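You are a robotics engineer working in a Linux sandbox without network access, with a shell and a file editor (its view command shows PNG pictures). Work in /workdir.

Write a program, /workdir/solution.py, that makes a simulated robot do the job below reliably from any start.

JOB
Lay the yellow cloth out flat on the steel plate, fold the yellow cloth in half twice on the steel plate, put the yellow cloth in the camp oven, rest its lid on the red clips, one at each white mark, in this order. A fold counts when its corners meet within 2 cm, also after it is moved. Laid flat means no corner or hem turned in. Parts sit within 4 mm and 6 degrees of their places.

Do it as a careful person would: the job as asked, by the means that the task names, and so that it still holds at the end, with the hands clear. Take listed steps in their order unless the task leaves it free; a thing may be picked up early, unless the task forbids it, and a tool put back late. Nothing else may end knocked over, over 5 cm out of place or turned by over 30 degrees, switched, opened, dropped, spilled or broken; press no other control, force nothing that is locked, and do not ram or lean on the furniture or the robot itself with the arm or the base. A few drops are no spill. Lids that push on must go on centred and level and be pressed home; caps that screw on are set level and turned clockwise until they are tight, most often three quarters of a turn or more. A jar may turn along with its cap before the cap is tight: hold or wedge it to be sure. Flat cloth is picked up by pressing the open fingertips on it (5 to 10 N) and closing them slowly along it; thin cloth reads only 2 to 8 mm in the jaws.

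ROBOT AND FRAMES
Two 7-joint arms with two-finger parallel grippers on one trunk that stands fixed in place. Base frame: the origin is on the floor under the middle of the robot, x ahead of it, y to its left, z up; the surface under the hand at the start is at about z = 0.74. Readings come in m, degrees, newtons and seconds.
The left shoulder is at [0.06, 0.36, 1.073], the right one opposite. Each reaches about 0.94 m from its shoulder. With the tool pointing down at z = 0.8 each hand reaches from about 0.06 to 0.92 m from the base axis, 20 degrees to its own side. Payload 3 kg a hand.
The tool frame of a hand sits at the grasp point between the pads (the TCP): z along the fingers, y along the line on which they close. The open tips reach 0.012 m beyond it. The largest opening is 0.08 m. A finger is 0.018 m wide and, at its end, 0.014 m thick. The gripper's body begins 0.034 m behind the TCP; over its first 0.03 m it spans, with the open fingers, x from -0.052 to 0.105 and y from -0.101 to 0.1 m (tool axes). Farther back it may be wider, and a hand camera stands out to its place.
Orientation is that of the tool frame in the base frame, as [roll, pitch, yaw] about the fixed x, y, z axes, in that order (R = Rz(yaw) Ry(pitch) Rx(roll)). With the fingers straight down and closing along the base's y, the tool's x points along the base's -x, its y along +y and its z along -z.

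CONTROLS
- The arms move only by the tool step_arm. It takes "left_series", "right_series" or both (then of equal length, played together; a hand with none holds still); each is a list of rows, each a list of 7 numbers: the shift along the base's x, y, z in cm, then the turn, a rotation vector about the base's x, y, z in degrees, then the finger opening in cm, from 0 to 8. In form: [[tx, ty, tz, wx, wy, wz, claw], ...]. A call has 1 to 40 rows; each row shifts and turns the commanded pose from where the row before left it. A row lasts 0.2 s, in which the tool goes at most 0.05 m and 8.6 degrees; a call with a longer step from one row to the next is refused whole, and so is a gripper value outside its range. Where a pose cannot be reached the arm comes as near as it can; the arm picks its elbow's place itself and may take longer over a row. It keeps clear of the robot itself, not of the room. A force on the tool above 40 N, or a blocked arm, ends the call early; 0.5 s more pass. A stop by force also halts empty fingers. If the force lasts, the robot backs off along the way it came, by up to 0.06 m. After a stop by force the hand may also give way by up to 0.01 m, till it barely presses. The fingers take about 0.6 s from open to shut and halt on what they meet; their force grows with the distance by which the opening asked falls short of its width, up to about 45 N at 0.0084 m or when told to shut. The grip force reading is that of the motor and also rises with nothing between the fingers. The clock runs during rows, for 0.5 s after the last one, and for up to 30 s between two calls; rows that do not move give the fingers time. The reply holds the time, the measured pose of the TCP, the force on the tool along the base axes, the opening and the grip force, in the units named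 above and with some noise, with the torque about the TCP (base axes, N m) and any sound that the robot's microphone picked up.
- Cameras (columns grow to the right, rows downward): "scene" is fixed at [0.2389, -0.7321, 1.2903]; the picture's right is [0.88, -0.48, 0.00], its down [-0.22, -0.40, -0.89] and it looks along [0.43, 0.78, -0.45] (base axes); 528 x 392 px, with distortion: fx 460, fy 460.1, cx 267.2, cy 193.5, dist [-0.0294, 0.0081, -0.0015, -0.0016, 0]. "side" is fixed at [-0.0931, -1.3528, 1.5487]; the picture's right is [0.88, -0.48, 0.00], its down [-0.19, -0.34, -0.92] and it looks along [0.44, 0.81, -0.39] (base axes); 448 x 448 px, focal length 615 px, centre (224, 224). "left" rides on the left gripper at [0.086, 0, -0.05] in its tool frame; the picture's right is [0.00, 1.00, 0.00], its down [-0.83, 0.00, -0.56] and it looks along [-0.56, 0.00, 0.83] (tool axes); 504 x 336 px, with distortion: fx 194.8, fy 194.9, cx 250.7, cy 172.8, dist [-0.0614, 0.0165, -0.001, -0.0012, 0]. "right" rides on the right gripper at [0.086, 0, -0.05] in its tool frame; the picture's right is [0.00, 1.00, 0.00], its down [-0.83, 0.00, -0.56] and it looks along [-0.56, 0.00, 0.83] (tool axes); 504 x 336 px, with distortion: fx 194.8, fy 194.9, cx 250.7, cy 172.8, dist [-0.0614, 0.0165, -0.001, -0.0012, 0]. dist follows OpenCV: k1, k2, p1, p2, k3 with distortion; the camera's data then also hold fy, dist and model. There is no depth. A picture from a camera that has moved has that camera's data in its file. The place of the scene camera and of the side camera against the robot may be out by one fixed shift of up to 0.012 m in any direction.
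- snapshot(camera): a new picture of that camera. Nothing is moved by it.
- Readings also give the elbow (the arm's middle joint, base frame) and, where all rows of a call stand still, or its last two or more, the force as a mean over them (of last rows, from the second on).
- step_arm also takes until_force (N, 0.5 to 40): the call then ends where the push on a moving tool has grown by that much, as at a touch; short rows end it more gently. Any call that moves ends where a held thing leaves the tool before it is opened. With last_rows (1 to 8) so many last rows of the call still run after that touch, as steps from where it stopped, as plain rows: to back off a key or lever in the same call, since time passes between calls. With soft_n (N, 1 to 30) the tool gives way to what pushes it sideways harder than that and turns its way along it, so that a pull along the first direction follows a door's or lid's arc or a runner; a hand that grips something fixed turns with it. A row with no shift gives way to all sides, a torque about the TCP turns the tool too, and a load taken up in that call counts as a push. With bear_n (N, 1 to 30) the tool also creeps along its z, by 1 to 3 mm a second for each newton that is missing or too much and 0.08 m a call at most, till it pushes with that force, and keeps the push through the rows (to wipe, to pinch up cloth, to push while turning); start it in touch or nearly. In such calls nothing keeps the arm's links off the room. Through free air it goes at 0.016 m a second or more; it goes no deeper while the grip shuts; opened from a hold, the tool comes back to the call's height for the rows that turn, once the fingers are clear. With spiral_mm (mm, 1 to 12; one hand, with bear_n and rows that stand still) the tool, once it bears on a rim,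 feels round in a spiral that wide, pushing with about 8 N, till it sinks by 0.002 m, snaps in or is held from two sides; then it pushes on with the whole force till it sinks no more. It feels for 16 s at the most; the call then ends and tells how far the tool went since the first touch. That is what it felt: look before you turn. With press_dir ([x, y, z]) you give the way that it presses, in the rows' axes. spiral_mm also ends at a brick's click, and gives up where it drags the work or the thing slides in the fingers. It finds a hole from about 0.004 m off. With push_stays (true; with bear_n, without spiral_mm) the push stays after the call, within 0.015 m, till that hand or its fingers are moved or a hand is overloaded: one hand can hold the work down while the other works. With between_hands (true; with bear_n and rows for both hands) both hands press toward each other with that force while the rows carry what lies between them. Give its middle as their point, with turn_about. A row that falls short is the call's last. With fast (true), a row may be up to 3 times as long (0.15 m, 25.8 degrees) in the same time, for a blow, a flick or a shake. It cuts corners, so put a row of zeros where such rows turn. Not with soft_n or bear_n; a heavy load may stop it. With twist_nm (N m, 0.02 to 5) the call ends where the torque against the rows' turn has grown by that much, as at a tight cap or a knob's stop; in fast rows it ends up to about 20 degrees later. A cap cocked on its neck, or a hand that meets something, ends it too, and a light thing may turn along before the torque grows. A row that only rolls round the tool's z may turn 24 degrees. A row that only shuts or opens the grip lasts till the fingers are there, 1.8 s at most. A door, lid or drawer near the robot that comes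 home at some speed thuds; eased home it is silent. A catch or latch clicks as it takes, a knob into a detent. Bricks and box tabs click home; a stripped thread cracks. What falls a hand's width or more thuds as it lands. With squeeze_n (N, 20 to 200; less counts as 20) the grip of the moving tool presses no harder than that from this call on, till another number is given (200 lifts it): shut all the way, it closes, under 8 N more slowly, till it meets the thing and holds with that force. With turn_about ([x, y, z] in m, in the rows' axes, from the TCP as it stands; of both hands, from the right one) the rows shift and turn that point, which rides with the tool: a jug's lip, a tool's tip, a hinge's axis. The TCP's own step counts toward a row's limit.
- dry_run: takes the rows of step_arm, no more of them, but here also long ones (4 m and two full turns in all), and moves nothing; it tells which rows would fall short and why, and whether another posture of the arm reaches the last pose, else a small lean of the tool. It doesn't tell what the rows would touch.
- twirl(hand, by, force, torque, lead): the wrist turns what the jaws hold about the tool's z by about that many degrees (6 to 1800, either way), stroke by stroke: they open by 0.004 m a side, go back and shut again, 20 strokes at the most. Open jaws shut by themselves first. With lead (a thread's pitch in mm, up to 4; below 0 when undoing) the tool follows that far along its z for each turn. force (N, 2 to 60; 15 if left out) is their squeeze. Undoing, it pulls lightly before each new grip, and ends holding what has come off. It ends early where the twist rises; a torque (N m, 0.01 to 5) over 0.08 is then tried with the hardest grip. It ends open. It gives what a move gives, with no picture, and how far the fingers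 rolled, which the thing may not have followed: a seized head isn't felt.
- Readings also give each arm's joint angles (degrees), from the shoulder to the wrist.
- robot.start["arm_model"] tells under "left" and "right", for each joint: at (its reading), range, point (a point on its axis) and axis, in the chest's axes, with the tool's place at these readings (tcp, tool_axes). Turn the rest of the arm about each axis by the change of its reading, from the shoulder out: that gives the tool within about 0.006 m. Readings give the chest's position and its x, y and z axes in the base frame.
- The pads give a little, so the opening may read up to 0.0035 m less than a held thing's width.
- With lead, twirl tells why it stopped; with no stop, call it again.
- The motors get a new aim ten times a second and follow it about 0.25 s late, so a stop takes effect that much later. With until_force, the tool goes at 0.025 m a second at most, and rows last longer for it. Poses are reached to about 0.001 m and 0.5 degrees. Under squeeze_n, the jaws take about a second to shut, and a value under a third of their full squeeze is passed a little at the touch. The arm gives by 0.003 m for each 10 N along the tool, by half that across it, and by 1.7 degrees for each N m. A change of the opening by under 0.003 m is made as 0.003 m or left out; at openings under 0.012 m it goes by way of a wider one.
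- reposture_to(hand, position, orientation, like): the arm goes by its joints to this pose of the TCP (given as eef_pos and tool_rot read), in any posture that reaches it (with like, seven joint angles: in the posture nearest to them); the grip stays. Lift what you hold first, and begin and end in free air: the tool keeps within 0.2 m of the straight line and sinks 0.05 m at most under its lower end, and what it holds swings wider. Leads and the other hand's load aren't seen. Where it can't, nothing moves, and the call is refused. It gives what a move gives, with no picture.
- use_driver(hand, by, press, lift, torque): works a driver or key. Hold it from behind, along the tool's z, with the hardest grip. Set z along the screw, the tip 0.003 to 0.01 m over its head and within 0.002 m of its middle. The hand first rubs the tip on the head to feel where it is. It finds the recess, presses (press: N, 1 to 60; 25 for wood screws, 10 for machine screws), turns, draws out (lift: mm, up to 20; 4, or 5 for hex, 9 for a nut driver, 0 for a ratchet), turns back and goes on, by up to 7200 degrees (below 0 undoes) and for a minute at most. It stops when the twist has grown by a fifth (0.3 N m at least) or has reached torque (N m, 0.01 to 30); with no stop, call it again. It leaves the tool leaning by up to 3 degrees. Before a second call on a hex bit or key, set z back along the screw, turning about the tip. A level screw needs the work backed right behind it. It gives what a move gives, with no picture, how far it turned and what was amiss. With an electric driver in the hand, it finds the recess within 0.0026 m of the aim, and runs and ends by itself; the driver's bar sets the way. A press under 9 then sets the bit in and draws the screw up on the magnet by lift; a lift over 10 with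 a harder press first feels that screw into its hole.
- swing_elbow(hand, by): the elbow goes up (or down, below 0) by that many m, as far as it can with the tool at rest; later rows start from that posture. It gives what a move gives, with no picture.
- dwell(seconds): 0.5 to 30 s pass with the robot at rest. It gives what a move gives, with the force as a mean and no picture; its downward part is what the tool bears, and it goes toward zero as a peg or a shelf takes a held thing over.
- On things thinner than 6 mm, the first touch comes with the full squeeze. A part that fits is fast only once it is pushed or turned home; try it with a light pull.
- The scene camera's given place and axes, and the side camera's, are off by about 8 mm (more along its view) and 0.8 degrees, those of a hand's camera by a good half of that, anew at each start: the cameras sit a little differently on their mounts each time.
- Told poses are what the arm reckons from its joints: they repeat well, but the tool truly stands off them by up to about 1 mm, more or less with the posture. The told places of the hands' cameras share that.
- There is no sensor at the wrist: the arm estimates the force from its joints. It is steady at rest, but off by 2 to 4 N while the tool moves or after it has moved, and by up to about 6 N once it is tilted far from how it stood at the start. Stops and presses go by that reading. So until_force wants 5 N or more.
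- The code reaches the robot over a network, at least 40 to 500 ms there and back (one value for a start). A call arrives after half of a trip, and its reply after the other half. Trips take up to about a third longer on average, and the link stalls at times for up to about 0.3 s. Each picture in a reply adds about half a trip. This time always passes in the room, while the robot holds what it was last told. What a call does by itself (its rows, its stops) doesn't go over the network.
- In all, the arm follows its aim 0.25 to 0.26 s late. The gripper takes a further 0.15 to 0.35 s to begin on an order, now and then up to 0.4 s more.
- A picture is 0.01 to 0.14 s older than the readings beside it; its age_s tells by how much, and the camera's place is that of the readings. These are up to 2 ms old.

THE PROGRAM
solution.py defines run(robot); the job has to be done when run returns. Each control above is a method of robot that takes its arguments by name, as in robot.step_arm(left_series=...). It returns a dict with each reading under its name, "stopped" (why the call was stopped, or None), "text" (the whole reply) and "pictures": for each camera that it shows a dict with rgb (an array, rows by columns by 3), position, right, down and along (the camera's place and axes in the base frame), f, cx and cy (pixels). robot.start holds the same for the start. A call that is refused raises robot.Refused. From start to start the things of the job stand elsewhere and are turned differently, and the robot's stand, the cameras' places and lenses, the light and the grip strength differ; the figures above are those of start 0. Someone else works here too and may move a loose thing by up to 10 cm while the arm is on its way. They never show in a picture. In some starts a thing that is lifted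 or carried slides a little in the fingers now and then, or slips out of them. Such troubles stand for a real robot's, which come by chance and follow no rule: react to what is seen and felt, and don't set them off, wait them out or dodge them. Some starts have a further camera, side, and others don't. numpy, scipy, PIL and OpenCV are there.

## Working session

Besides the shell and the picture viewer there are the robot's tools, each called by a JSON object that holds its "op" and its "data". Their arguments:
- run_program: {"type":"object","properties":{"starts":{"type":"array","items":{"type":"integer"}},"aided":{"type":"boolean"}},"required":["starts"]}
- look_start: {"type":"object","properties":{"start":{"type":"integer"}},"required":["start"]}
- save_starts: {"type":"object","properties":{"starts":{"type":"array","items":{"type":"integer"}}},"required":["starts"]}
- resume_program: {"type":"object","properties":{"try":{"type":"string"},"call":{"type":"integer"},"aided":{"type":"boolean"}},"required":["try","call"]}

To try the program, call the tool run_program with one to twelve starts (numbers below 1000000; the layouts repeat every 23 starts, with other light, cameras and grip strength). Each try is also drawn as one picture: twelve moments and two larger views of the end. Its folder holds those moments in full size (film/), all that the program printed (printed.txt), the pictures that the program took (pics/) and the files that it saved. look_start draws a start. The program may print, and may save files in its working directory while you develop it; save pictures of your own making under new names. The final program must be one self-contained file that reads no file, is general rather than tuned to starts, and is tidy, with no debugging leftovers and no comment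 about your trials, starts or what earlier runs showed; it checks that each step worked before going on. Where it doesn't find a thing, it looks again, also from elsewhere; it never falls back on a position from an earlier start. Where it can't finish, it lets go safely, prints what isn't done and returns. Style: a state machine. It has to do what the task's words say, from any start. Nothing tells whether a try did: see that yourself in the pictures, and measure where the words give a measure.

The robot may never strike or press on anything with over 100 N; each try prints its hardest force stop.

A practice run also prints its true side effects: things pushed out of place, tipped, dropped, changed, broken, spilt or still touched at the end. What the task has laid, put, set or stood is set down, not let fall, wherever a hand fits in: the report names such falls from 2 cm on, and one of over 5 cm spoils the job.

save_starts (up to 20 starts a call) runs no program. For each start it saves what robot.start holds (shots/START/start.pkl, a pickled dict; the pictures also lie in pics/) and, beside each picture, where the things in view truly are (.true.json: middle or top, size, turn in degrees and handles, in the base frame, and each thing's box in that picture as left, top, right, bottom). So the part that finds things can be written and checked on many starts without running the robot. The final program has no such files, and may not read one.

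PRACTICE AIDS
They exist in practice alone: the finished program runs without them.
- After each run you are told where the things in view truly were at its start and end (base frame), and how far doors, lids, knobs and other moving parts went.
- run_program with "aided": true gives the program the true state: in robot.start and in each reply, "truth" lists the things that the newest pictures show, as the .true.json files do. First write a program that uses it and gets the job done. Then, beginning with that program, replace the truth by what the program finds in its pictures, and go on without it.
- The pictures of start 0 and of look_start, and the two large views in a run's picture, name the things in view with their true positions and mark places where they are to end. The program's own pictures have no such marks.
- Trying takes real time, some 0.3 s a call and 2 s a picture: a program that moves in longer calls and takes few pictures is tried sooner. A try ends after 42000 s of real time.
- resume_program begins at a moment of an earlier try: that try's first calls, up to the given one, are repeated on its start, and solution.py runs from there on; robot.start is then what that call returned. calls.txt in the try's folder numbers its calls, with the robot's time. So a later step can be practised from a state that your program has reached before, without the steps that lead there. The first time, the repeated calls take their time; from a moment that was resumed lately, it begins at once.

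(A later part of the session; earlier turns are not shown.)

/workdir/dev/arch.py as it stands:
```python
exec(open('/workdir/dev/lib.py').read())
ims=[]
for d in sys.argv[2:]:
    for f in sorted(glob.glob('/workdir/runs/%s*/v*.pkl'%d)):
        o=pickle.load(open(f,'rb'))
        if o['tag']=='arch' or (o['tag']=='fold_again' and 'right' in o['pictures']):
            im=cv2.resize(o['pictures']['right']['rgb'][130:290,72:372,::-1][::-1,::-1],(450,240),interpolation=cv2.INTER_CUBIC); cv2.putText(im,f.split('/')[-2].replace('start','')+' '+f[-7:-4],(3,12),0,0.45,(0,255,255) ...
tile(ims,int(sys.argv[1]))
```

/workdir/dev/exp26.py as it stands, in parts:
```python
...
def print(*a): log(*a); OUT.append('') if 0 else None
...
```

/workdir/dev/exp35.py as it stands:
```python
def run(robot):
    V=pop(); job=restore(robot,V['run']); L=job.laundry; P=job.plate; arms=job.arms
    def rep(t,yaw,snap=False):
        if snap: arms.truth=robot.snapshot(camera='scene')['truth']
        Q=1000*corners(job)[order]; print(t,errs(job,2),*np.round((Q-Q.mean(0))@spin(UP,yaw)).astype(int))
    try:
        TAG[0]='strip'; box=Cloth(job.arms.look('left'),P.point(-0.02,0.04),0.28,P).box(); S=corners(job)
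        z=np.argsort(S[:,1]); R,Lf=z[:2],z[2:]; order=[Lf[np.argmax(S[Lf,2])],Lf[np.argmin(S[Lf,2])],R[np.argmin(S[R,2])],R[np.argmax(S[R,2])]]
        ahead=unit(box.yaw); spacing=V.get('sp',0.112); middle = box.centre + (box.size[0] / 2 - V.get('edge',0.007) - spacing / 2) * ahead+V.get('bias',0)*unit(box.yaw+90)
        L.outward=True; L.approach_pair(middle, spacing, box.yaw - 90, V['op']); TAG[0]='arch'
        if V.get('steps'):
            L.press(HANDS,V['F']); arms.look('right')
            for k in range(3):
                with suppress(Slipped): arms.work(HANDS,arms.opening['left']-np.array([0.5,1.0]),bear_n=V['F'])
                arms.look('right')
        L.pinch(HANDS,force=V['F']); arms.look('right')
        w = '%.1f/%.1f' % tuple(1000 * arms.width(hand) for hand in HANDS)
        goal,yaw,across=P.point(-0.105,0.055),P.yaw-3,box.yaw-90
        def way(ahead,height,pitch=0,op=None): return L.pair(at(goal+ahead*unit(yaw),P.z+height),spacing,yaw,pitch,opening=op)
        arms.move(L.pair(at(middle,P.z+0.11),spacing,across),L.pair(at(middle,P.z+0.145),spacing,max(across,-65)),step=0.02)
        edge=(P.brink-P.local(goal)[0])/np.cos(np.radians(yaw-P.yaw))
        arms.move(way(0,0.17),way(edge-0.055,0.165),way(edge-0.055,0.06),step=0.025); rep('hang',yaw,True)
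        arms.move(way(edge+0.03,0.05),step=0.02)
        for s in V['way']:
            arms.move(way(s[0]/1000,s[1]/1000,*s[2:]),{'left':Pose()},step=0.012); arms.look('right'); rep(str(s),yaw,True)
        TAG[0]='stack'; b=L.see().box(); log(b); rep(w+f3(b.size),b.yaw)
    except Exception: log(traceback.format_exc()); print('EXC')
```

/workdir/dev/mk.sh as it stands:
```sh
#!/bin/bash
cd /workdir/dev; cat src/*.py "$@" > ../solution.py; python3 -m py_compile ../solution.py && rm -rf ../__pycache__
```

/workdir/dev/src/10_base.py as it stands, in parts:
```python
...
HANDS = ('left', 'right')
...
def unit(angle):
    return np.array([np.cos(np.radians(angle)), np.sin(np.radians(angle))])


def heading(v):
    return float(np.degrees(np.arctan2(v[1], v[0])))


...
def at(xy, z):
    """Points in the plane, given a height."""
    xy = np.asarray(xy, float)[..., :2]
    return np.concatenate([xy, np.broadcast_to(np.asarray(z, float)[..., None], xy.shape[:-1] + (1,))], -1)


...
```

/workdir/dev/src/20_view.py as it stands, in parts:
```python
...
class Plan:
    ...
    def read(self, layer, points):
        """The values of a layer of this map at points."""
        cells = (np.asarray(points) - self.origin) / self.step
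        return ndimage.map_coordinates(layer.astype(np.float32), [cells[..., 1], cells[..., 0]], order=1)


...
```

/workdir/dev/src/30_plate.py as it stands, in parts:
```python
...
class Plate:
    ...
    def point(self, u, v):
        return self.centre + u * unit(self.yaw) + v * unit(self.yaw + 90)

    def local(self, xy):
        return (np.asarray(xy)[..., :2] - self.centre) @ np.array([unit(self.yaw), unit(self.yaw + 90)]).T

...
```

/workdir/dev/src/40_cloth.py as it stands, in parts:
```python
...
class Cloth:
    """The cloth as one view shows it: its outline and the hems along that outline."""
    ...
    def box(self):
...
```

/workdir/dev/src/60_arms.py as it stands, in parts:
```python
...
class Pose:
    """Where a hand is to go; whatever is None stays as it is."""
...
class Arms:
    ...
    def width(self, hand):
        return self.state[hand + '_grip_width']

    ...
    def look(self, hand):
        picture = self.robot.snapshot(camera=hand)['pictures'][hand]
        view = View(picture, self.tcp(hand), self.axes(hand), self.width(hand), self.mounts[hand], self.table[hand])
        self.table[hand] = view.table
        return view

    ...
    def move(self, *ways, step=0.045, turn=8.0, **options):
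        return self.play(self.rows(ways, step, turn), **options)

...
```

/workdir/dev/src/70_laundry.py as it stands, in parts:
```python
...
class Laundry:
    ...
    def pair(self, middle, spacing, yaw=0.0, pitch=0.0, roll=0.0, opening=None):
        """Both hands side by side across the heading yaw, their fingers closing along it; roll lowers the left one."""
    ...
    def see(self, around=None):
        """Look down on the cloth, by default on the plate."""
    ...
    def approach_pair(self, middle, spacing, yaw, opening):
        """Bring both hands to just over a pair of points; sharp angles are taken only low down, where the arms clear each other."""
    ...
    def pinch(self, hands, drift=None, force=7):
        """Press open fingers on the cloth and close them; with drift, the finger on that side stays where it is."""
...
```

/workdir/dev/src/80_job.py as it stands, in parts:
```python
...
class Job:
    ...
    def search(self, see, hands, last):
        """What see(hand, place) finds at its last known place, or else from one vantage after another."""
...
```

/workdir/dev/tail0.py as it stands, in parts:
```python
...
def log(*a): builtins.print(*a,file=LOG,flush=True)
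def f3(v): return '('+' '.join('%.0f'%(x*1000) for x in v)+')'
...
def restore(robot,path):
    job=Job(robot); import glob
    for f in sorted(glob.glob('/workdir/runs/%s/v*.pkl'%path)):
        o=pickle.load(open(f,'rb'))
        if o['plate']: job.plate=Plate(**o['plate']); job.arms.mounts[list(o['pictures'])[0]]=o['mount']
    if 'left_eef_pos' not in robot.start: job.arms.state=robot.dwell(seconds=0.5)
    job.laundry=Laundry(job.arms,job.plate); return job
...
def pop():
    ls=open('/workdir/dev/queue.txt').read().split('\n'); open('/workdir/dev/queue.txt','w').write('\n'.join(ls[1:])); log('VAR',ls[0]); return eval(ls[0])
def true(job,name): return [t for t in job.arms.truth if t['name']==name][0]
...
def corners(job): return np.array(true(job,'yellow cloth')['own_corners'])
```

View /tmp/c.png

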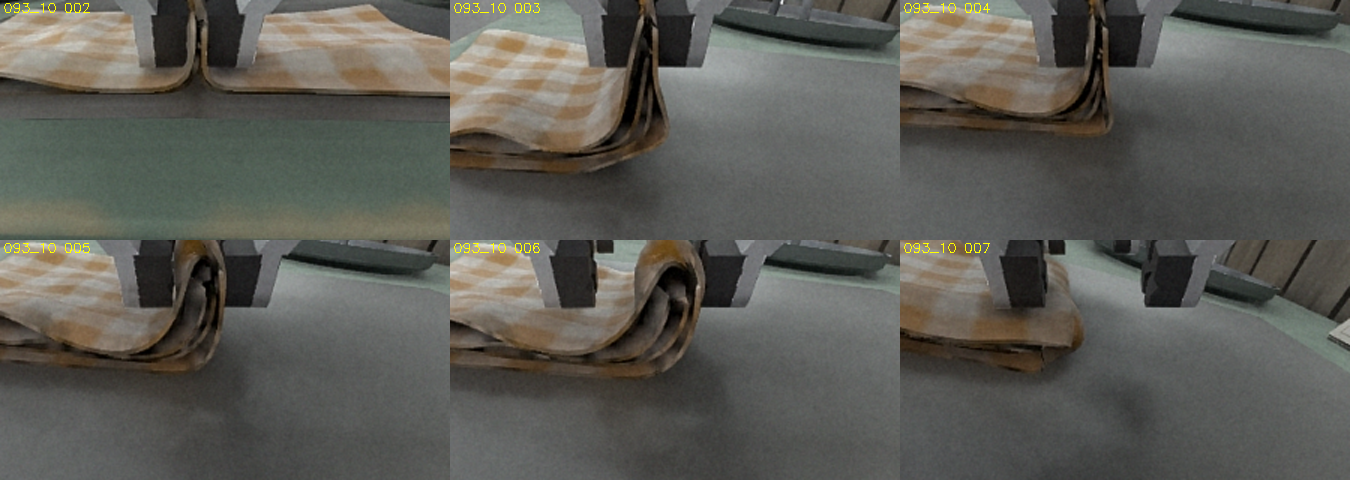

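```bash
cd /workdir/dev; echo "dict(run='068_start9',op=6,F=10,edge=0.019,sp=0.104,way=[(16,40,5),(38,26,5),(38,26,5,3),(62,28,5),(72,28,5),(80,28,5),(80,50,5)])
dict(run='068_start10',op=5.5,F=10,edge=0.019,sp=0.104,way=[(16,40,5),(38,26,5),(38,26,5,3),(62,33,5),(75,33,10),(95,33,15)])" > queue.txt; sed -i "s/arms.look('right'); rep(str(s)/(s is V['way'][-1] or len(s)>3) and arms.look('right'); rep(str(s)/" exp35.py; ./mk.sh tail0.py exp35.py
```

```text
(no output)
```

{"op": "resume_program", "data": {"try": "068_start9", "call": 176, "aided": true}}

```text
start 9: the program ran to its end; ended at 361 s after 39 calls; force stops 0; side effects: none; picture: runs/094_start9/film.png
truly, at the start (base frame, m): yellow cloth middle [0.676, 0.537, 0.759], its own corners [[0.671, 0.546, 0.741], [0.682, 0.451, 0.746], [0.697, 0.456, 0.763], [0.602, 0.611, 0.741]], 29% lying open; steel plate top [0.765, 0.085, 0.74], turned -90.0 degrees; oven top [0.806, -0.208, 0.766], turned -90.0 degrees; camp oven middle [0.806, -0.208, 0.786], turned -90.0 degrees; rim clip middle [0.608, -0.117, 0.76], turned -93.0 degrees; rim clip middle [0.605, -0.171, 0.76], turned -93.0 degrees; rim clip middle [0.602, -0.225, 0.76], turned -93.0 degrees; rim clip middle [0.599, -0.279, 0.76], turned -93.0 degrees; rim clip middle [0.596, -0.333, 0.76], turned -93.0 degrees; camp oven lid middle [0.945, 0.444, 0.766], turned -86.0 degrees; clip board middle [0.602, -0.225, 0.752], turned -93.0 degrees
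truly, at the end (base frame, m): yellow cloth middle [0.673, 0.141, 0.745], its own corners [[0.579, 0.105, 0.741], [0.606, 0.085, 0.743], [0.603, 0.084, 0.749], [0.609, 0.077, 0.741]], 28% lying open; steel plate top [0.765, 0.085, 0.74], turned -90.0 degrees; oven top [0.806, -0.208, 0.766], turned -90.0 degrees; camp oven middle [0.806, -0.208, 0.786], turned -90.0 degrees; rim clip middle [0.608, -0.117, 0.76], turned -93.0 degrees; rim clip middle [0.605, -0.171, 0.76], turned -93.0 degrees; rim clip middle [0.602, -0.225, 0.76], turned -93.0 degrees; rim clip middle [0.599, -0.279, 0.76], turned -93.0 degrees; rim clip middle [0.596, -0.333, 0.76], turned -93.0 degrees; camp oven lid middle [0.945, 0.444, 0.766], turned -86.0 degrees; clip board middle [0.602, -0.225, 0.752], turned -93.0 degrees
hang [49] [-23 -13   6] [-1 -6  2] [  0  19 -18] [24  0  9]
(16, 40, 5) [38] [-3 -9  3] [ 0 -5 -1] [-14  19  -1] [16 -5 -1]
(38, 26, 5) [39] [-2 -9  3] [ 1 -5 -1] [-15  19  -1] [17 -5 -1]
(38, 26, 5, 3) [40] [-6 -8  2] [-1 -6 -1] [-13  19  -1] [19 -5 -1]
(62, 28, 5) [41] [-1 -7  3] [ 4 -6  0] [-18  19  -1] [14 -6 -1]
(72, 28, 5) [41] [ 3 -5  4] [ 6 -3  0] [-20  17  -2] [11 -9 -2]
(80, 28, 5) [41] [ 5 -3  5] [ 7 -2  0] [-21  16  -2] [ 10 -10  -2]
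(80, 50, 5) [41] [ 4 -4  5] [ 7 -2  0] [-21  16  -2] [ 10 -10  -2]
3.6/3.9(161 141) [41] [ 4 -3  6] [ 7 -2  0] [-23  14  -2] [11 -9 -2]
```

{"op": "resume_program", "data": {"try": "068_start10", "call": 156, "aided": true}}

```text
start 10: the program ran to its end; ended at 316 s after 37 calls; force stops 0; side effects: none; picture: runs/095_start10/film.png
truly, at the start (base frame, m): yellow cloth middle [0.676, 0.537, 0.759], its own corners [[0.672, 0.545, 0.741], [0.682, 0.451, 0.746], [0.697, 0.455, 0.763], [0.602, 0.611, 0.741]], 29% lying open; steel plate top [0.765, 0.085, 0.74], turned -90.0 degrees; oven top [0.812, -0.21, 0.766], turned -86.0 degrees; camp oven middle [0.812, -0.21, 0.786], turned -86.0 degrees; rim clip middle [0.613, -0.129, 0.76], turned -90.0 degrees; rim clip middle [0.613, -0.183, 0.76], turned -90.0 degrees; rim clip middle [0.613, -0.237, 0.76], turned -90.0 degrees; rim clip middle [0.613, -0.291, 0.76], turned -90.0 degrees; rim clip middle [0.613, -0.345, 0.76], turned -90.0 degrees; camp oven lid middle [0.922, 0.451, 0.766], turned -77.0 degrees; clip board middle [0.613, -0.237, 0.752], turned -90.0 degrees
truly, at the end (base frame, m): yellow cloth middle [0.661, 0.14, 0.744], its own corners [[0.607, 0.076, 0.741], [0.598, 0.087, 0.741], [0.567, 0.099, 0.741], [0.575, 0.089, 0.746]], 29% lying open; steel plate top [0.765, 0.085, 0.74], turned -90.0 degrees; oven top [0.812, -0.21, 0.766], turned -86.0 degrees; camp oven middle [0.812, -0.21, 0.786], turned -86.0 degrees; rim clip middle [0.613, -0.129, 0.76], turned -90.0 degrees; rim clip middle [0.613, -0.183, 0.76], turned -90.0 degrees; rim clip middle [0.613, -0.237, 0.76], turned -90.0 degrees; rim clip middle [0.613, -0.291, 0.76], turned -90.0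 degrees; rim clip middle [0.613, -0.345, 0.76], turned -90.0 degrees; camp oven lid middle [0.922, 0.451, 0.766], turned -77.0 degrees; clip board middle [0.613, -0.237, 0.752], turned -90.0 degrees
hang [44] [-19   2  -2] [  7  16 -20] [ 5 -5  6] [  7 -12  14]
(16, 40, 5) [44] [-13   0   4] [-20   8  -1] [12  1 -1] [21 -9 -1]
(38, 26, 5) [44] [-12   1   4] [-20   9  -1] [12  0 -1] [ 20 -10  -1]
(38, 26, 5, 3) [46] [-13   1   4] [-20  10  -1] [12  0 -1] [ 21 -11  -1]
(62, 33, 5) [46] [-12   1   4] [-20  10  -1] [11  0 -1] [ 21 -11  -1]
(75, 33, 10) [46] [-12   1   4] [-20  10  -1] [11  0 -1] [ 21 -11  -1]
(95, 33, 15) [46] [-12   1   4] [-20  10  -1] [11  0 -1] [ 21 -11  -1]
7.6/9.5(155 141) [46] [-12  -1   4] [-22   7  -1] [11  1 -1] [22 -8 -1]
```

```bash
cd /workdir/dev; python3 arch.py 3 094 095
```

```text
(no output)
```

View /tmp/c.png

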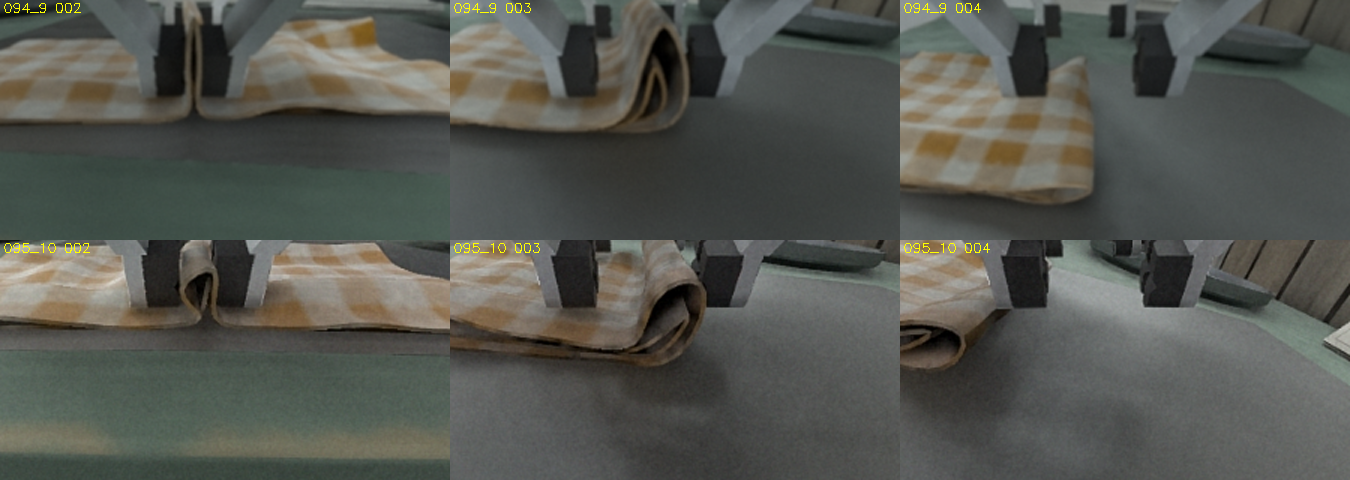

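```bash
cd /workdir/dev; cat > /tmp/f1.py <<'E'
exec(open('/workdir/dev/lib.py').read())
import re
np.set_printoptions(precision=0,suppress=True,linewidth=200)
for d in sorted(glob.glob('/workdir/runs/%s_start*'%sys.argv[1])):
    L=open(d+'/log.txt').read().split('\n'); calls=open(d+'/calls.txt').read().split('\n')
    for i,l in enumerate(L):
        if l.startswith('ears') and i+3<len(L):
            j=next((k for k in range(i+1,len(L)) if L[k].startswith('look')),None)
            if j is None: continue
            seg=L[i:j]; w=[re.findall(r' w(\S+)',s) for s in seg if "'bear_n': 7" in s]
            if not w or len(w[-1])<2: continue
            pl=[s for s in L[:i] if s.startswith('look')][-1]; t=pl.split()[4]; n=[c.split()[0] for c in calls if ' %s s snapshot'%t in c or (len(c.split())>2 and abs(float(c.split()[1])-float(t))<0.25 and 'snapshot' in c)]
            def C(s): return np.array([[int(x) for x in m.split()] for m in re.findall(r'\((.*?)\)',s)])
            F,S=C(pl),C(L[j])
            if len(F)<4 or len(S)<4: continue
            c=F.mean(0); o=[int(np.argmax((F-c)[:,:2]@a)) for a in ((-1,1),(1,1),(1,-1),(-1,-1))]; Q=S[o]
            b=next((s for s in L[j:j+6] if s.startswith('Box')),''); z=re.search(r'size=array\(\[(.*?)\]',b)
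            print(d[-7:],n[-1:],w[-1],'L',Q[0]-Q[1],'R',Q[3]-Q[2],'yaw %.0f'%(heading(Q[0]-Q[3])-90),z and 1000*np.array(eval(z[1])),l.split('true z')[1])
E
python3 /tmp/f1.py 068; python3 /tmp/f1.py 06[4-7]
```

```text
start10 ['134'] ['2.0', '2.0'] L [-3 -1  6] R [-4 -3  1] yaw 1 [137. 276.]  (0 5 0 0) d (6 6 2 2)
_start3 [] ['2.0', '2.0'] L [-2 -3 11] R [-4 -5  1] yaw -0 None  (0 9 0 1) d (3 11 2 4)
_start3 [] ['2.0', '2.0'] L [-2 -4  9] R [-3 -2  1] yaw -1 None  (0 8 0 1) d (3 10 3 2)
_start5 [] ['2.1', '2.1'] L [-3  2  4] R [-5  2 10] yaw -1 None  (0 2 11 6) d (2 3 12 6)
_start5 [] ['2.2', '3.4'] L [188 -42   1] R [195 -20   5] yaw -12 [242. 274.]  (1 4 5 18) d (6 4 12 21)
_start5 [] ['2.1', '2.1'] L [-2  2  6] R [-6 11  9] yaw -2 None  (0 4 8 8) d (6 6 13 9)
_start6 ['117'] ['2.3', '1.9'] L [-2  0  2] R [-5  3  1] yaw 1 [139. 278.]  (0 0 0 4) d (9 4 3 5)
_start6 ['332'] ['2.3', '2.1'] L [-1  0  2] R [-5  4  2] yaw 1 [139. 278.]  (0 3 0 1) d (4 5 9 2)
_start6 ['553'] ['1.9', '1.9'] L [ -4 -54   6] R [-4  2  1] yaw 1 [138. 277.]  (0 8 0 1) d (9 13 3 5)
_start6 ['743'] ['2.1', '2.1'] L [-5  2  1] R [-4  5  0] yaw 1 [139. 278.]  (3 0 0 0) d (6 4 7 7)
_start7 ['161'] ['2.4', '2.4'] L [  9 -11  10] R [-4 -1  1] yaw -3 None  (0 9 0 1) d (3 19 3 3)
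_start8 ['482'] ['2.1', '2.0'] L [ 1 -5  3] R [-5 -2  1] yaw -1 None  (0 4 0 1) d (3 8 2 1)
_start8 [] ['2.0', '2.0'] L [-12   5   1] R [-1  9  8] yaw -6 [136. 280.]  (0 6 6 0) d (2 7 8 3)
_start9 ['154'] ['2.1', '2.1'] L [-3  7  4] R [-14   7   7] yaw 6 [138. 282.]  (0 3 6 0) d (6 7 6 3)
_start9 ['371'] ['2.1', '2.1'] L [7 9 1] R [-5 10  2] yaw -7 [137. 281.]  (0 0 1 0) d (8 4 3 5)Traceback (most recent call last):
  File "/tmp/f1.py", line 5, in <module>
    L=open(d+'/log.txt').read().split('\n'); calls=open(d+'/calls.txt').read().split('\n')
                                                   ~~~~^^^^^^^^^^^^^^^^
FileNotFoundError: [Errno 2] No such file or directory: '/workdir/runs/064_start0/calls.txt'
```

```bash
cd /workdir/dev; cat > exp36.py <<'E'
def run(robot):
    V=pop(); job=restore(robot,V['run']); L=job.laundry; P=job.plate; arms=job.arms
    def rep(t,snap=True):
        if snap: arms.truth=robot.snapshot(camera='scene')['truth']
        Q=1000*corners(job)[order]; print(t,'L',*np.round(Q[0]-Q[1]).astype(int),'R',*np.round(Q[3]-Q[2]).astype(int),'yaw %.1f %.1f'%(heading(Q[0]-Q[3])-90,heading(Q[1]-Q[2])-90),'x %.0f'%Q[1:3,0].mean(),true(job,'yellow cloth')['top_z'])
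    try:
        TAG[0]='flat'; box=Cloth(arms.look('left'),P.point(-0.02,0.04),0.28,P).box() if V.get('here') else L.see().box(); F=corners(job); c=F.mean(0)
        order=[int(np.argmax((F-c)[:,:2]@a)) for a in ((-1,1),(1,1),(1,-1),(-1,-1))]; print('box',f3(box.centre-c[:2]),'%.1f'%(box.yaw-heading(F[order[1]]+F[order[2]]-F[order[0]]-F[order[3]])),f3(box.size))
        spacing=V.get('sp',0.2); middle=box.centre+V.get('bias',0)*unit(box.yaw); L.outward=False
        L.approach_pair(middle,spacing,box.yaw,V['op']); L.pinch(HANDS,force=V['F']); TAG[0]='arch'
        w = '%.1f/%.1f' % tuple(1000 * arms.width(hand) for hand in HANDS); rep('pinch '+w)
        goal,yaw,across=P.point(-0.113,0.04),P.yaw,box.yaw
        def way(ahead,height,pitch=0,op=None): return L.pair(at(goal+ahead*unit(yaw),P.z+height),spacing,yaw,pitch,opening=op)
        arms.move(L.pair(at(middle,P.z+0.11),spacing,across),L.pair(at(middle,P.z+0.145),spacing,max(across,-65)),step=0.02)
        edge=(P.brink-P.local(goal)[0])/np.cos(np.radians(yaw-P.yaw))
        arms.move(way(0,0.17),way(edge-0.055,0.165),way(edge-0.055,0.06),step=0.025); rep('hang')
        arms.move(way(edge+0.03,0.05),step=0.02)
        for s in V['way']:
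            arms.move(way(s[0]/1000,s[1]/1000,*s[2:]),{'left':Pose()},step=0.012); rep(str(s))
            if s is V['way'][-1] or len(s)>3: arms.look('left')
        TAG[0]='stack'; b=L.see().box(); log(b); rep(f3(b.size),False)
    except Exception: log(traceback.format_exc()); print('EXC')
E
./mk.sh tail0.py exp36.py; echo "dict(run='068_start9',op=3.5,F=7,way=[(51,26,5),(51,26,5,3),(75,27,10),(95,28,15)])" > queue.txt
```

```text
(no output)
```

{"op": "resume_program", "data": {"try": "068_start9", "call": 154, "aided": true}}

```text
start 9: the program ran to its end; ended at 303 s after 38 calls; force stops 1, the hardest at 42 N; side effects: none; picture: runs/096_start9/film.png
truly, at the start (base frame, m): yellow cloth middle [0.676, 0.537, 0.759], its own corners [[0.671, 0.546, 0.741], [0.682, 0.451, 0.746], [0.697, 0.456, 0.763], [0.602, 0.611, 0.741]], 29% lying open; steel plate top [0.765, 0.085, 0.74], turned -90.0 degrees; oven top [0.806, -0.208, 0.766], turned -90.0 degrees; camp oven middle [0.806, -0.208, 0.786], turned -90.0 degrees; rim clip middle [0.608, -0.117, 0.76], turned -93.0 degrees; rim clip middle [0.605, -0.171, 0.76], turned -93.0 degrees; rim clip middle [0.602, -0.225, 0.76], turned -93.0 degrees; rim clip middle [0.599, -0.279, 0.76], turned -93.0 degrees; rim clip middle [0.596, -0.333, 0.76], turned -93.0 degrees; camp oven lid middle [0.945, 0.444, 0.766], turned -86.0 degrees; clip board middle [0.602, -0.225, 0.752], turned -93.0 degrees
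truly, at the end (base frame, m): yellow cloth middle [0.651, 0.12, 0.742], its own corners [[0.594, -0.022, 0.741], [0.583, 0.253, 0.741], [0.582, 0.258, 0.745], [0.589, -0.016, 0.748]], 51% lying open; steel plate top [0.765, 0.085, 0.74], turned -90.0 degrees; oven top [0.806, -0.208, 0.766], turned -90.0 degrees; camp oven middle [0.806, -0.208, 0.786], turned -90.0 degrees; rim clip middle [0.608, -0.117, 0.76], turned -93.0 degrees; rim clip middle [0.605, -0.171, 0.76], turned -93.0 degrees; rim clip middle [0.602, -0.225, 0.76], turned -93.0 degrees; rim clip middle [0.599, -0.279, 0.76], turned -93.0 degrees; rim clip middle [0.596, -0.333, 0.76], turned -93.0 degrees; camp oven lid middle [0.945, 0.444, 0.766], turned -86.0 degrees; clip board middle [0.602, -0.225, 0.752], turned -93.0 degrees
box (4 1) -0.3 (275 276)
pinch 2.1/2.3 L -241 1 3 R -240 1 6 yaw 0.4 0.2 x 872 0.756
hang L -10 6 0 R -21 15 -16 yaw -1.5 0.8 x 497 0.799
(51, 26, 5) L -2 5 4 R -7 6 8 yaw 1.0 2.1 x 588 0.764
(51, 26, 5, 3) L -2 5 4 R -6 6 8 yaw 1.5 2.3 x 588 0.76
(75, 27, 10) L -2 5 4 R -6 6 7 yaw 1.3 2.1 x 589 0.761
(95, 28, 15) L -2 5 4 R -5 6 7 yaw 1.5 2.1 x 589 0.758
(138 280) L -1 5 4 R -5 6 7 yaw 1.5 2.3 x 588 0.759
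```

```bash
cd /workdir/dev; sed -i "s/o\['pictures'\]\['right'\]\['rgb'\]/list(o['pictures'].values())[0]['rgb']/" arch.py; python3 arch.py 3 096
```

```text
(no output)
```

View /tmp/c.png

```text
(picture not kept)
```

```bash
cd /workdir/dev; grep -H OUT ../runs/068_start*/log.txt | sed 's/.*068_start//; s/\/log.txt:OUT//; s/E([^)]*)/E/g' | cut -c1-520; cat seq.py
```

```text
10 0.32 0.67 drawn98 0.79 s21/6 0.79 out161 1.01 sm 1.05 E F1[5 7] F2[21]4.2/3.6 F2[21]4.2/3.6 OV[27]4.2 0/0.4 0/1.5 0/0.2 0/0.4 0/2.0 dz0 dz0 lid(1 0 69)0/0
3 0.33 0.57 drawn95 0.78 out160 1.06 sm 1.05 E F1[6 12] F2[16]2.6/3.5 F2[16]2.6/3.5 !offer F2[15]2.6/3.5 unfold 0.44 s108/42 0.44 drawn86 0.67 drawn119 0.68 drawn122 0.67 drawn118 0.67 drawn116 0.67 drawn120 0.68 drawn120 0.87 s21/12 0.82 out197 1.06 sm 0.99 drawn202 0.97 out197 1.07 sm 1.06 E 1.06 E F1[4 10] F2[22]3.5/2.0 OV[26]4.3 !check_clips !check_clips !check_clips !check_clips !check_clips !check_clips !check_clips !check_clips !check_clips -8/0.2 !check_clips !check_clips !check_clips !check_clips !check_cl
4 0.32 0.67 drawn135 0.78 s30/12 0.78 out195 0.92 sm 0.91 drawn154 0.83 out159 0.96 sm 0.94 drawn176 0.88 out194 0.96 sm 0.96 drawn194 0.84 out165 0.99 sm 0.95 drawn176 0.88 !spread 0.82 0.42 0.47 0.52 0.37 0.48 0.45 0.46 0.45 0.47 !hang 0.47 0.46 0.46 0.49 !hang 0.49
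5 0.32 0.65 drawn85 0.71 out167 0.84 0.41 0.49 0.60 out162 0.91 sm 0.93 s15/30 0.92 s0/12 0.91 drawn195 0.91 s21/18 0.90 out195 1.06 sm 1.03 drawn195 0.97 out198 1.00 sm 1.06 !check_corners 1.06 E F1[5 11] F2[8]3.0/4.2 F2[8]3.0/4.2 !offer F2[9]3.0/4.2 unfold 0.46 0.57 !spread 0.26 0.55 0.47 !hang 0.48 !hang 0.47 0.35 0.53 s96/0 0.48 !spread 0.25 0.46 0.39 0.55 s45/-36 0.55 drawn92 0.76 out196 1.05 sm 1.05 E 1.06 E !iron 1.05 sm 1.06 E drawn188 0.92 s15/6 0.92 out195 1.05 sm 1.05 !check_corners 1.05 E !iron 1.05 E !
6 0.32 0.77 s30/-12 0.78 out184 1.04 sm 1.06 E F1[3 6] F2[14]4.6/4.0 F2[14]4.6/4.0 !offer F2[16]4.6/4.0 unfold 0.50 s64/42 0.50 drawn97 0.79 s21/-12 0.77 out195 1.06 sm 1.06 E F1[2 7] F2[11]2.9/3.4 !offer F2[10]2.9/3.4 unfold 0.44 s75/42 0.44 drawn140 0.83 s21/12 0.81 out174 1.06 sm 1.05 E !fold_once 1.05 E 1.05 E F1[5 54] unfold 0.49 0.56 s45/-42 0.55 drawn89 0.82 s15/6 0.81 out187 1.05 sm 1.05 E !fold_once 1.05 E F1[5 6] F2[71]4.4/2.1 unfold 0.48 0.40 0.37 !hang !inspect !inspect !inspect !inspect !inspect !inspe
7 0.32 0.63 drawn112 0.82 s30/0 0.82 out178 1.04 sm 1.05 !check_corners 1.05 E !iron 1.05 E F1[4 17] F2[21]4.2/4.2 F2[21]4.2/4.2 OV[20]4.6 !check_clips !check_clips !check_clips !check_clips !check_clips !check_clips !check_clips !check_clips !check_clips !check_clips !check_clips !check_clips !check_clips !check_clips !check_clips !check_clips !check_clips !check_clips !check_clips !check_clips !check_clips !check_clips !check_clips !check_clips !check_clips !check_clips !check_clips !check_clips !check_clips
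8 0.32 0.65 drawn109 0.81 s15/6 0.80 out183 0.92 sm 0.93 0.42 0.47 !hang 0.45 0.34 0.36 0.40 0.36 s87/6 0.36 drawn92 0.65 out137 0.68 0.61 s21/24 0.61 drawn105 0.90 s21/6 0.89 out194 0.97 sm 1.02 !check_corners 1.02 E F1[5 6] F2[97]2.9/2.3 unfold 0.52 s42/42 0.51 out159 0.87 sm 0.93 0.44 0.44 s21/-48 0.44 drawn88 0.60 s15/30 0.59 s0/12 0.59 out172 1.03 sm 1.04 E F1[12 13] !fold_again F1[12 13] !fold_again F1[12 13] !fold_again F1[12 13] !fold_again F1[12 13] !fold_again F1[12 13] !fold_again F1[12 13] !fold_again F
9 0.32 0.65 s15/-48 0.65 drawn121 0.81 out173 1.07 sm 1.07 E !fold_once 1.07 E F1[9 17] F2[65]2.9/2.3 unfold 0.46 s54/30 0.47 drawn144 0.47 unfold 0.61 drawn131 0.82 out195 1.05 sm 1.06 !check_corners 1.06 !check_corners 1.06 E F1[11 11] !fold_again F1[11 11] !fold_again F1[11 11] !fold_again F1[11 11] !fold_again F1[11 11] !fold_again F1[11 11] !fold_again F1[11 11] !fold_again F1[11 11] !fold_again F1[11 11] !fold_again F1[11 11]
exec(open('/workdir/dev/lib.py').read())
# seq.py cols size run_start:first-last ...
ims=[]; cols=int(sys.argv[1]); size=int(sys.argv[2])
for a in sys.argv[3:]:
    r,rg=a.split(':'); lo,hi=map(int,rg.split('-')); last=None
    V=[(n,newview(f)) for n in range(lo,hi+1) for f in ['/workdir/runs/%s/v%03d.pkl'%(r.replace('_','_start'),n)] if glob.glob(f)]
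    V=[(n,v) for n,v in V if v.tag=='inspect']
    for i,(n,v) in enumerate(V):
        try: c=Cloth(v,v.plate.point(-0.03,0.04),0.215,v.plate)
        except Trouble: continue
        if last is not None and abs(c.area-last.area)<0.001 and length(c.centre-last.centre)<0.004: continue
        last=c; ims.append(cv2.resize(draw_cloth(v,c,'%s %d'%(r[4:],n)),(size,size),interpolation=cv2.INTER_AREA))
tile(ims,cols)
```

```bash
cd /workdir/dev; python3 seq.py 8 195 068_4:10-28 068_5:10-26 068_8:10-20
```

```text
(no output)
```

View /tmp/c.png

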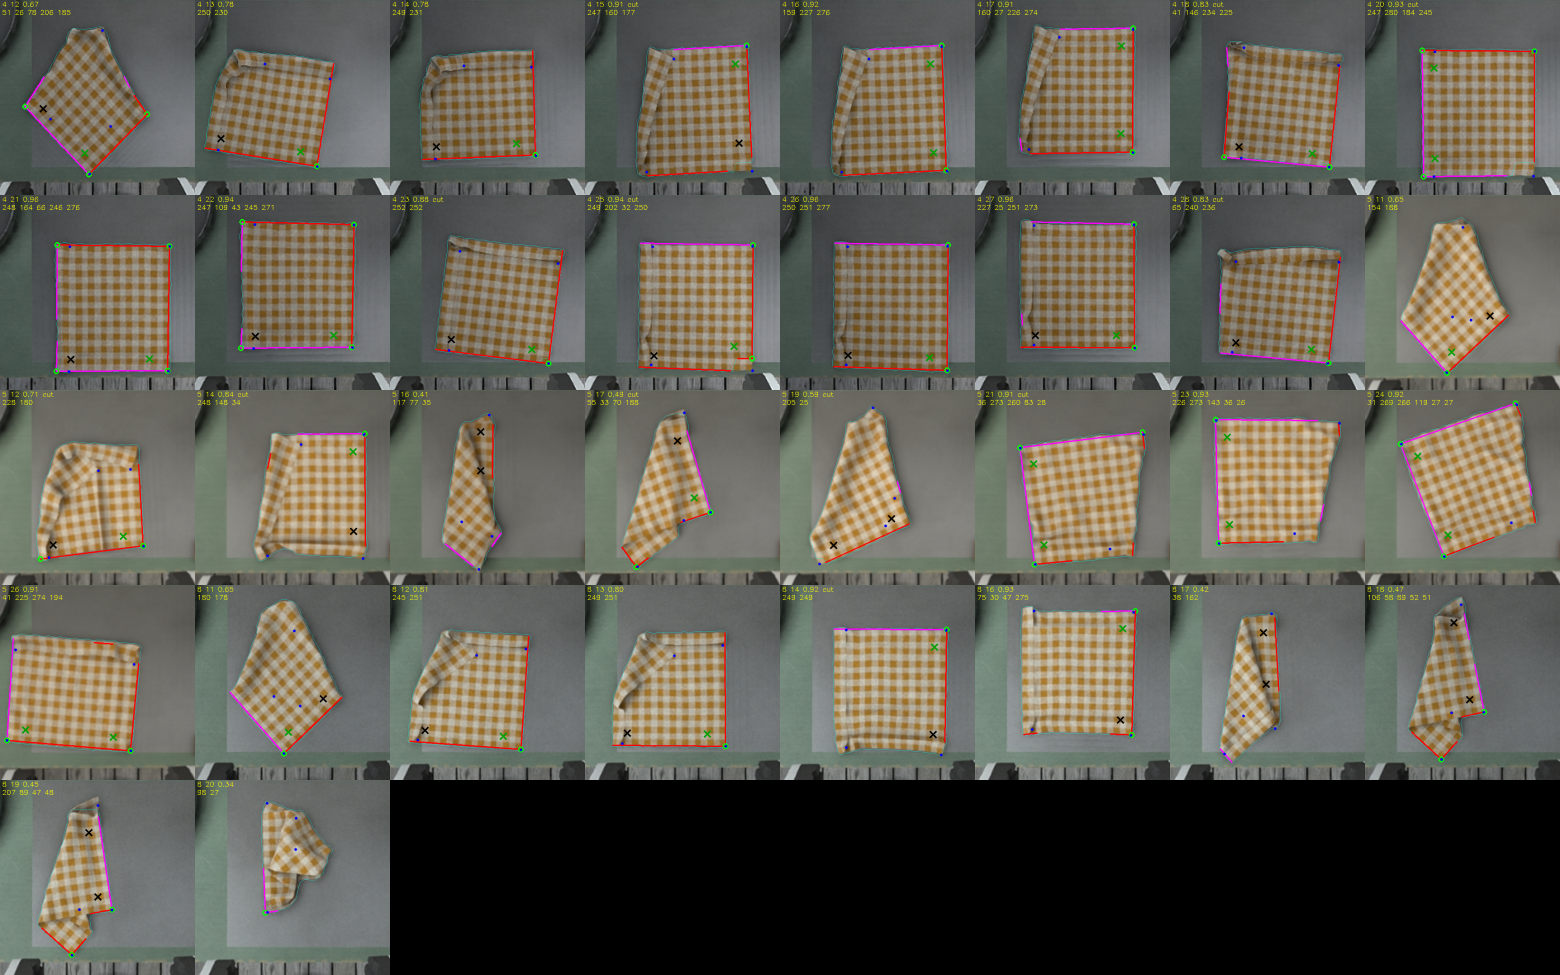

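```bash
cd /workdir/dev; for s in 4 5 6 7 8 9; do grep -B12 "^\(check_corners\|iron\|fold_once\|spread\|hang\):" ../runs/068_start$s/log.txt | grep "^\(check_corners\|iron\|fold_once\|spread\|hang\):" | sort | uniq -c | cut -c1-130; done | sed 's/^ *//' | sort -k2 | head -30; python3 - <<'E'
import glob,re
seen=set()
for f in sorted(glob.glob('/workdir/runs/068_start*/log.txt')):
    L=open(f).read().split('\n')
    for i,l in enumerate(L):
        m=re.match(r'(check_corners|iron|fold_once|spread): ',l)
        if m:
            j=max(k for k in range(i) if L[k].startswith('Traceback')); fr=[re.search(r'in (\w+)',x)[1] for x in L[j:i] if 'File' in x]
            key=(m[1],tuple(fr),f)
            if key not in seen: seen.add(key); print(f[-9],fr[2:-2],L[j-1][:230])
E
```

```text
1 check_corners: a move was stopped: stopped in row 8 (right hand): the force on the tool passed its limit at 41 N (the read
1 check_corners: a move was stopped: stopped in row 8 (right hand): the force on the tool passed its limit at 45 N (the read
1 check_corners: a move was stopped: stopped in row 8 (right hand): the force on the tool passed its limit at 45 N (the read
1 check_corners: a move was stopped: stopped in row 8 (right hand): the force on the tool passed its limit at 46 N (the read
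1 check_corners: a move was stopped: stopped in row 8 (right hand): the force on the tool passed its limit at 46 N (the read
1 check_corners: a move was stopped: stopped in row 8 (right hand): the force on the tool passed its limit at 47 N (the read
1 fold_once: a move was stopped: stopped in row 1 (left hand): the force on the tool passed its limit at 41 N (the readings 
1 fold_once: a move was stopped: stopped in row 1 (left hand): the force on the tool passed its limit at 42 N (the readings 
1 fold_once: a move was stopped: stopped in row 1 (right hand): the force on the tool passed its limit at 42 N (the readings
1 hang: a hand lost its hold
1 hang: the cloth is not in the fingers
2 hang: the cloth is not in the fingers
2 hang: the cloth is not in the fingers
1 iron: a move was stopped: stopped in row 1 (right hand): the force on the tool passed its limit at 41 N (the readings are 
1 iron: a move was stopped: stopped in row 1 (right hand): the force on the tool passed its limit at 42 N (the readings are 
2 iron: a pose is out of reach
2 spread: a hand lost its hold
1 spread: the cloth is not in the fingers
4 ['take_hem']   659.6 l(650 199 755) q15/-1/26 y-96 w0.0 F(-2 3 5) r(630 24 755) q-9/28/31 y-96 w2.6 F(-4 0 7) {'bear_n': 7} 
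5 ['corner_heights', 'move']   776.4 l(626 14 1016) q-4/-40/24 y-179 w79.5 F(2 -4 0)  stopped in row 8 (right hand): the force on the tool passed its limit at 46 N (the readings are from after the stop) (hand on the other arm); the commanded pose is now the m
5 ['take_hem', 'move']   1080.4 l(672 210 825) q18/2/41 y-113 w2.9 F(1 -2 0) r(631 107 824) q14/2/23 y67 w0.0 F(-0 1 0)  stopped in row 4 (right hand): the held thing left the tool; the commanded pose is now the measured one
5 ['iron', 'work']   1760.5 l(840 16 758) q15/-18/47 y-114 w0.0 F(-1 -2 5) {'bear_n': 8}  left hand out of reach, approached as far as the arm can: row 2 (row 2: the arm is stretched; short by 0.0 m and 0.0 degrees)
5 ['slide', 'approach', 'move']   1979.0 r(566 -160 992) q-27/28/43 y-94 w49.9 F(0 0 1)  stopped in row 1 (right hand): the force on the tool passed its limit at 41 N (the readings are from after the stop) (hand on the other arm); the commanded pose is now the m
6 ['fold_square', 'approach_pair', 'travel', 'move']   957.5 l(630 14 1012) q-11/-32/20 y-176 w34.7 F(0 2 -1) r(581 -163 989) q-22/26/44 y-89 w35.1 F(-2 -1 0)  stopped in row 1 (left hand): the force on the tool passed its limit at 41 N (the readings are from after the stop) (hand o
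7 ['corner_heights', 'move']   223.9 l(626 16 1018) q-13/-35/23 y-179 w79.8 F(0 -0 -1)  stopped in row 8 (right hand): the force on the tool passed its limit at 45 N (the readings are from after the stop) (hand on the other arm); the commanded pose is now the
7 ['iron', 'approach', 'move']   236.1 r(567 -162 994) q-26/27/44 y-94 w50.0 F(-1 -2 0)  stopped in row 1 (right hand): the force on the tool passed its limit at 42 N (the readings are from after the stop) (hand on the other arm); the commanded pose is now the 
8 ['corner_heights', 'move']   880.1 l(625 17 1015) q-14/-36/22 y-179 w80.0 F(2 -4 -1)  stopped in row 8 (right hand): the force on the tool passed its limit at 46 N (the readings are from after the stop) (hand on the other arm); the commanded pose is now the
9 ['fold_square', 'approach_pair', 'travel', 'move']   235.2 l(630 14 1013) q-14/-30/19 y-177 w34.6 F(0 0 -1) r(579 -162 988) q-26/28/43 y-89 w35.4 F(0 -0 0)  stopped in row 1 (left hand): the force on the tool passed its limit at 42 N (the readings are from after the stop) (hand on
9 ['corner_heights', 'move']   609.6 l(626 19 1012) q-17/-35/22 y-179 w79.8 F(-2 2 0)  stopped in row 8 (right hand): the force on the tool passed its limit at 45 N (the readings are from after the stop) (hand on the other arm); the commanded pose is now the 
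```

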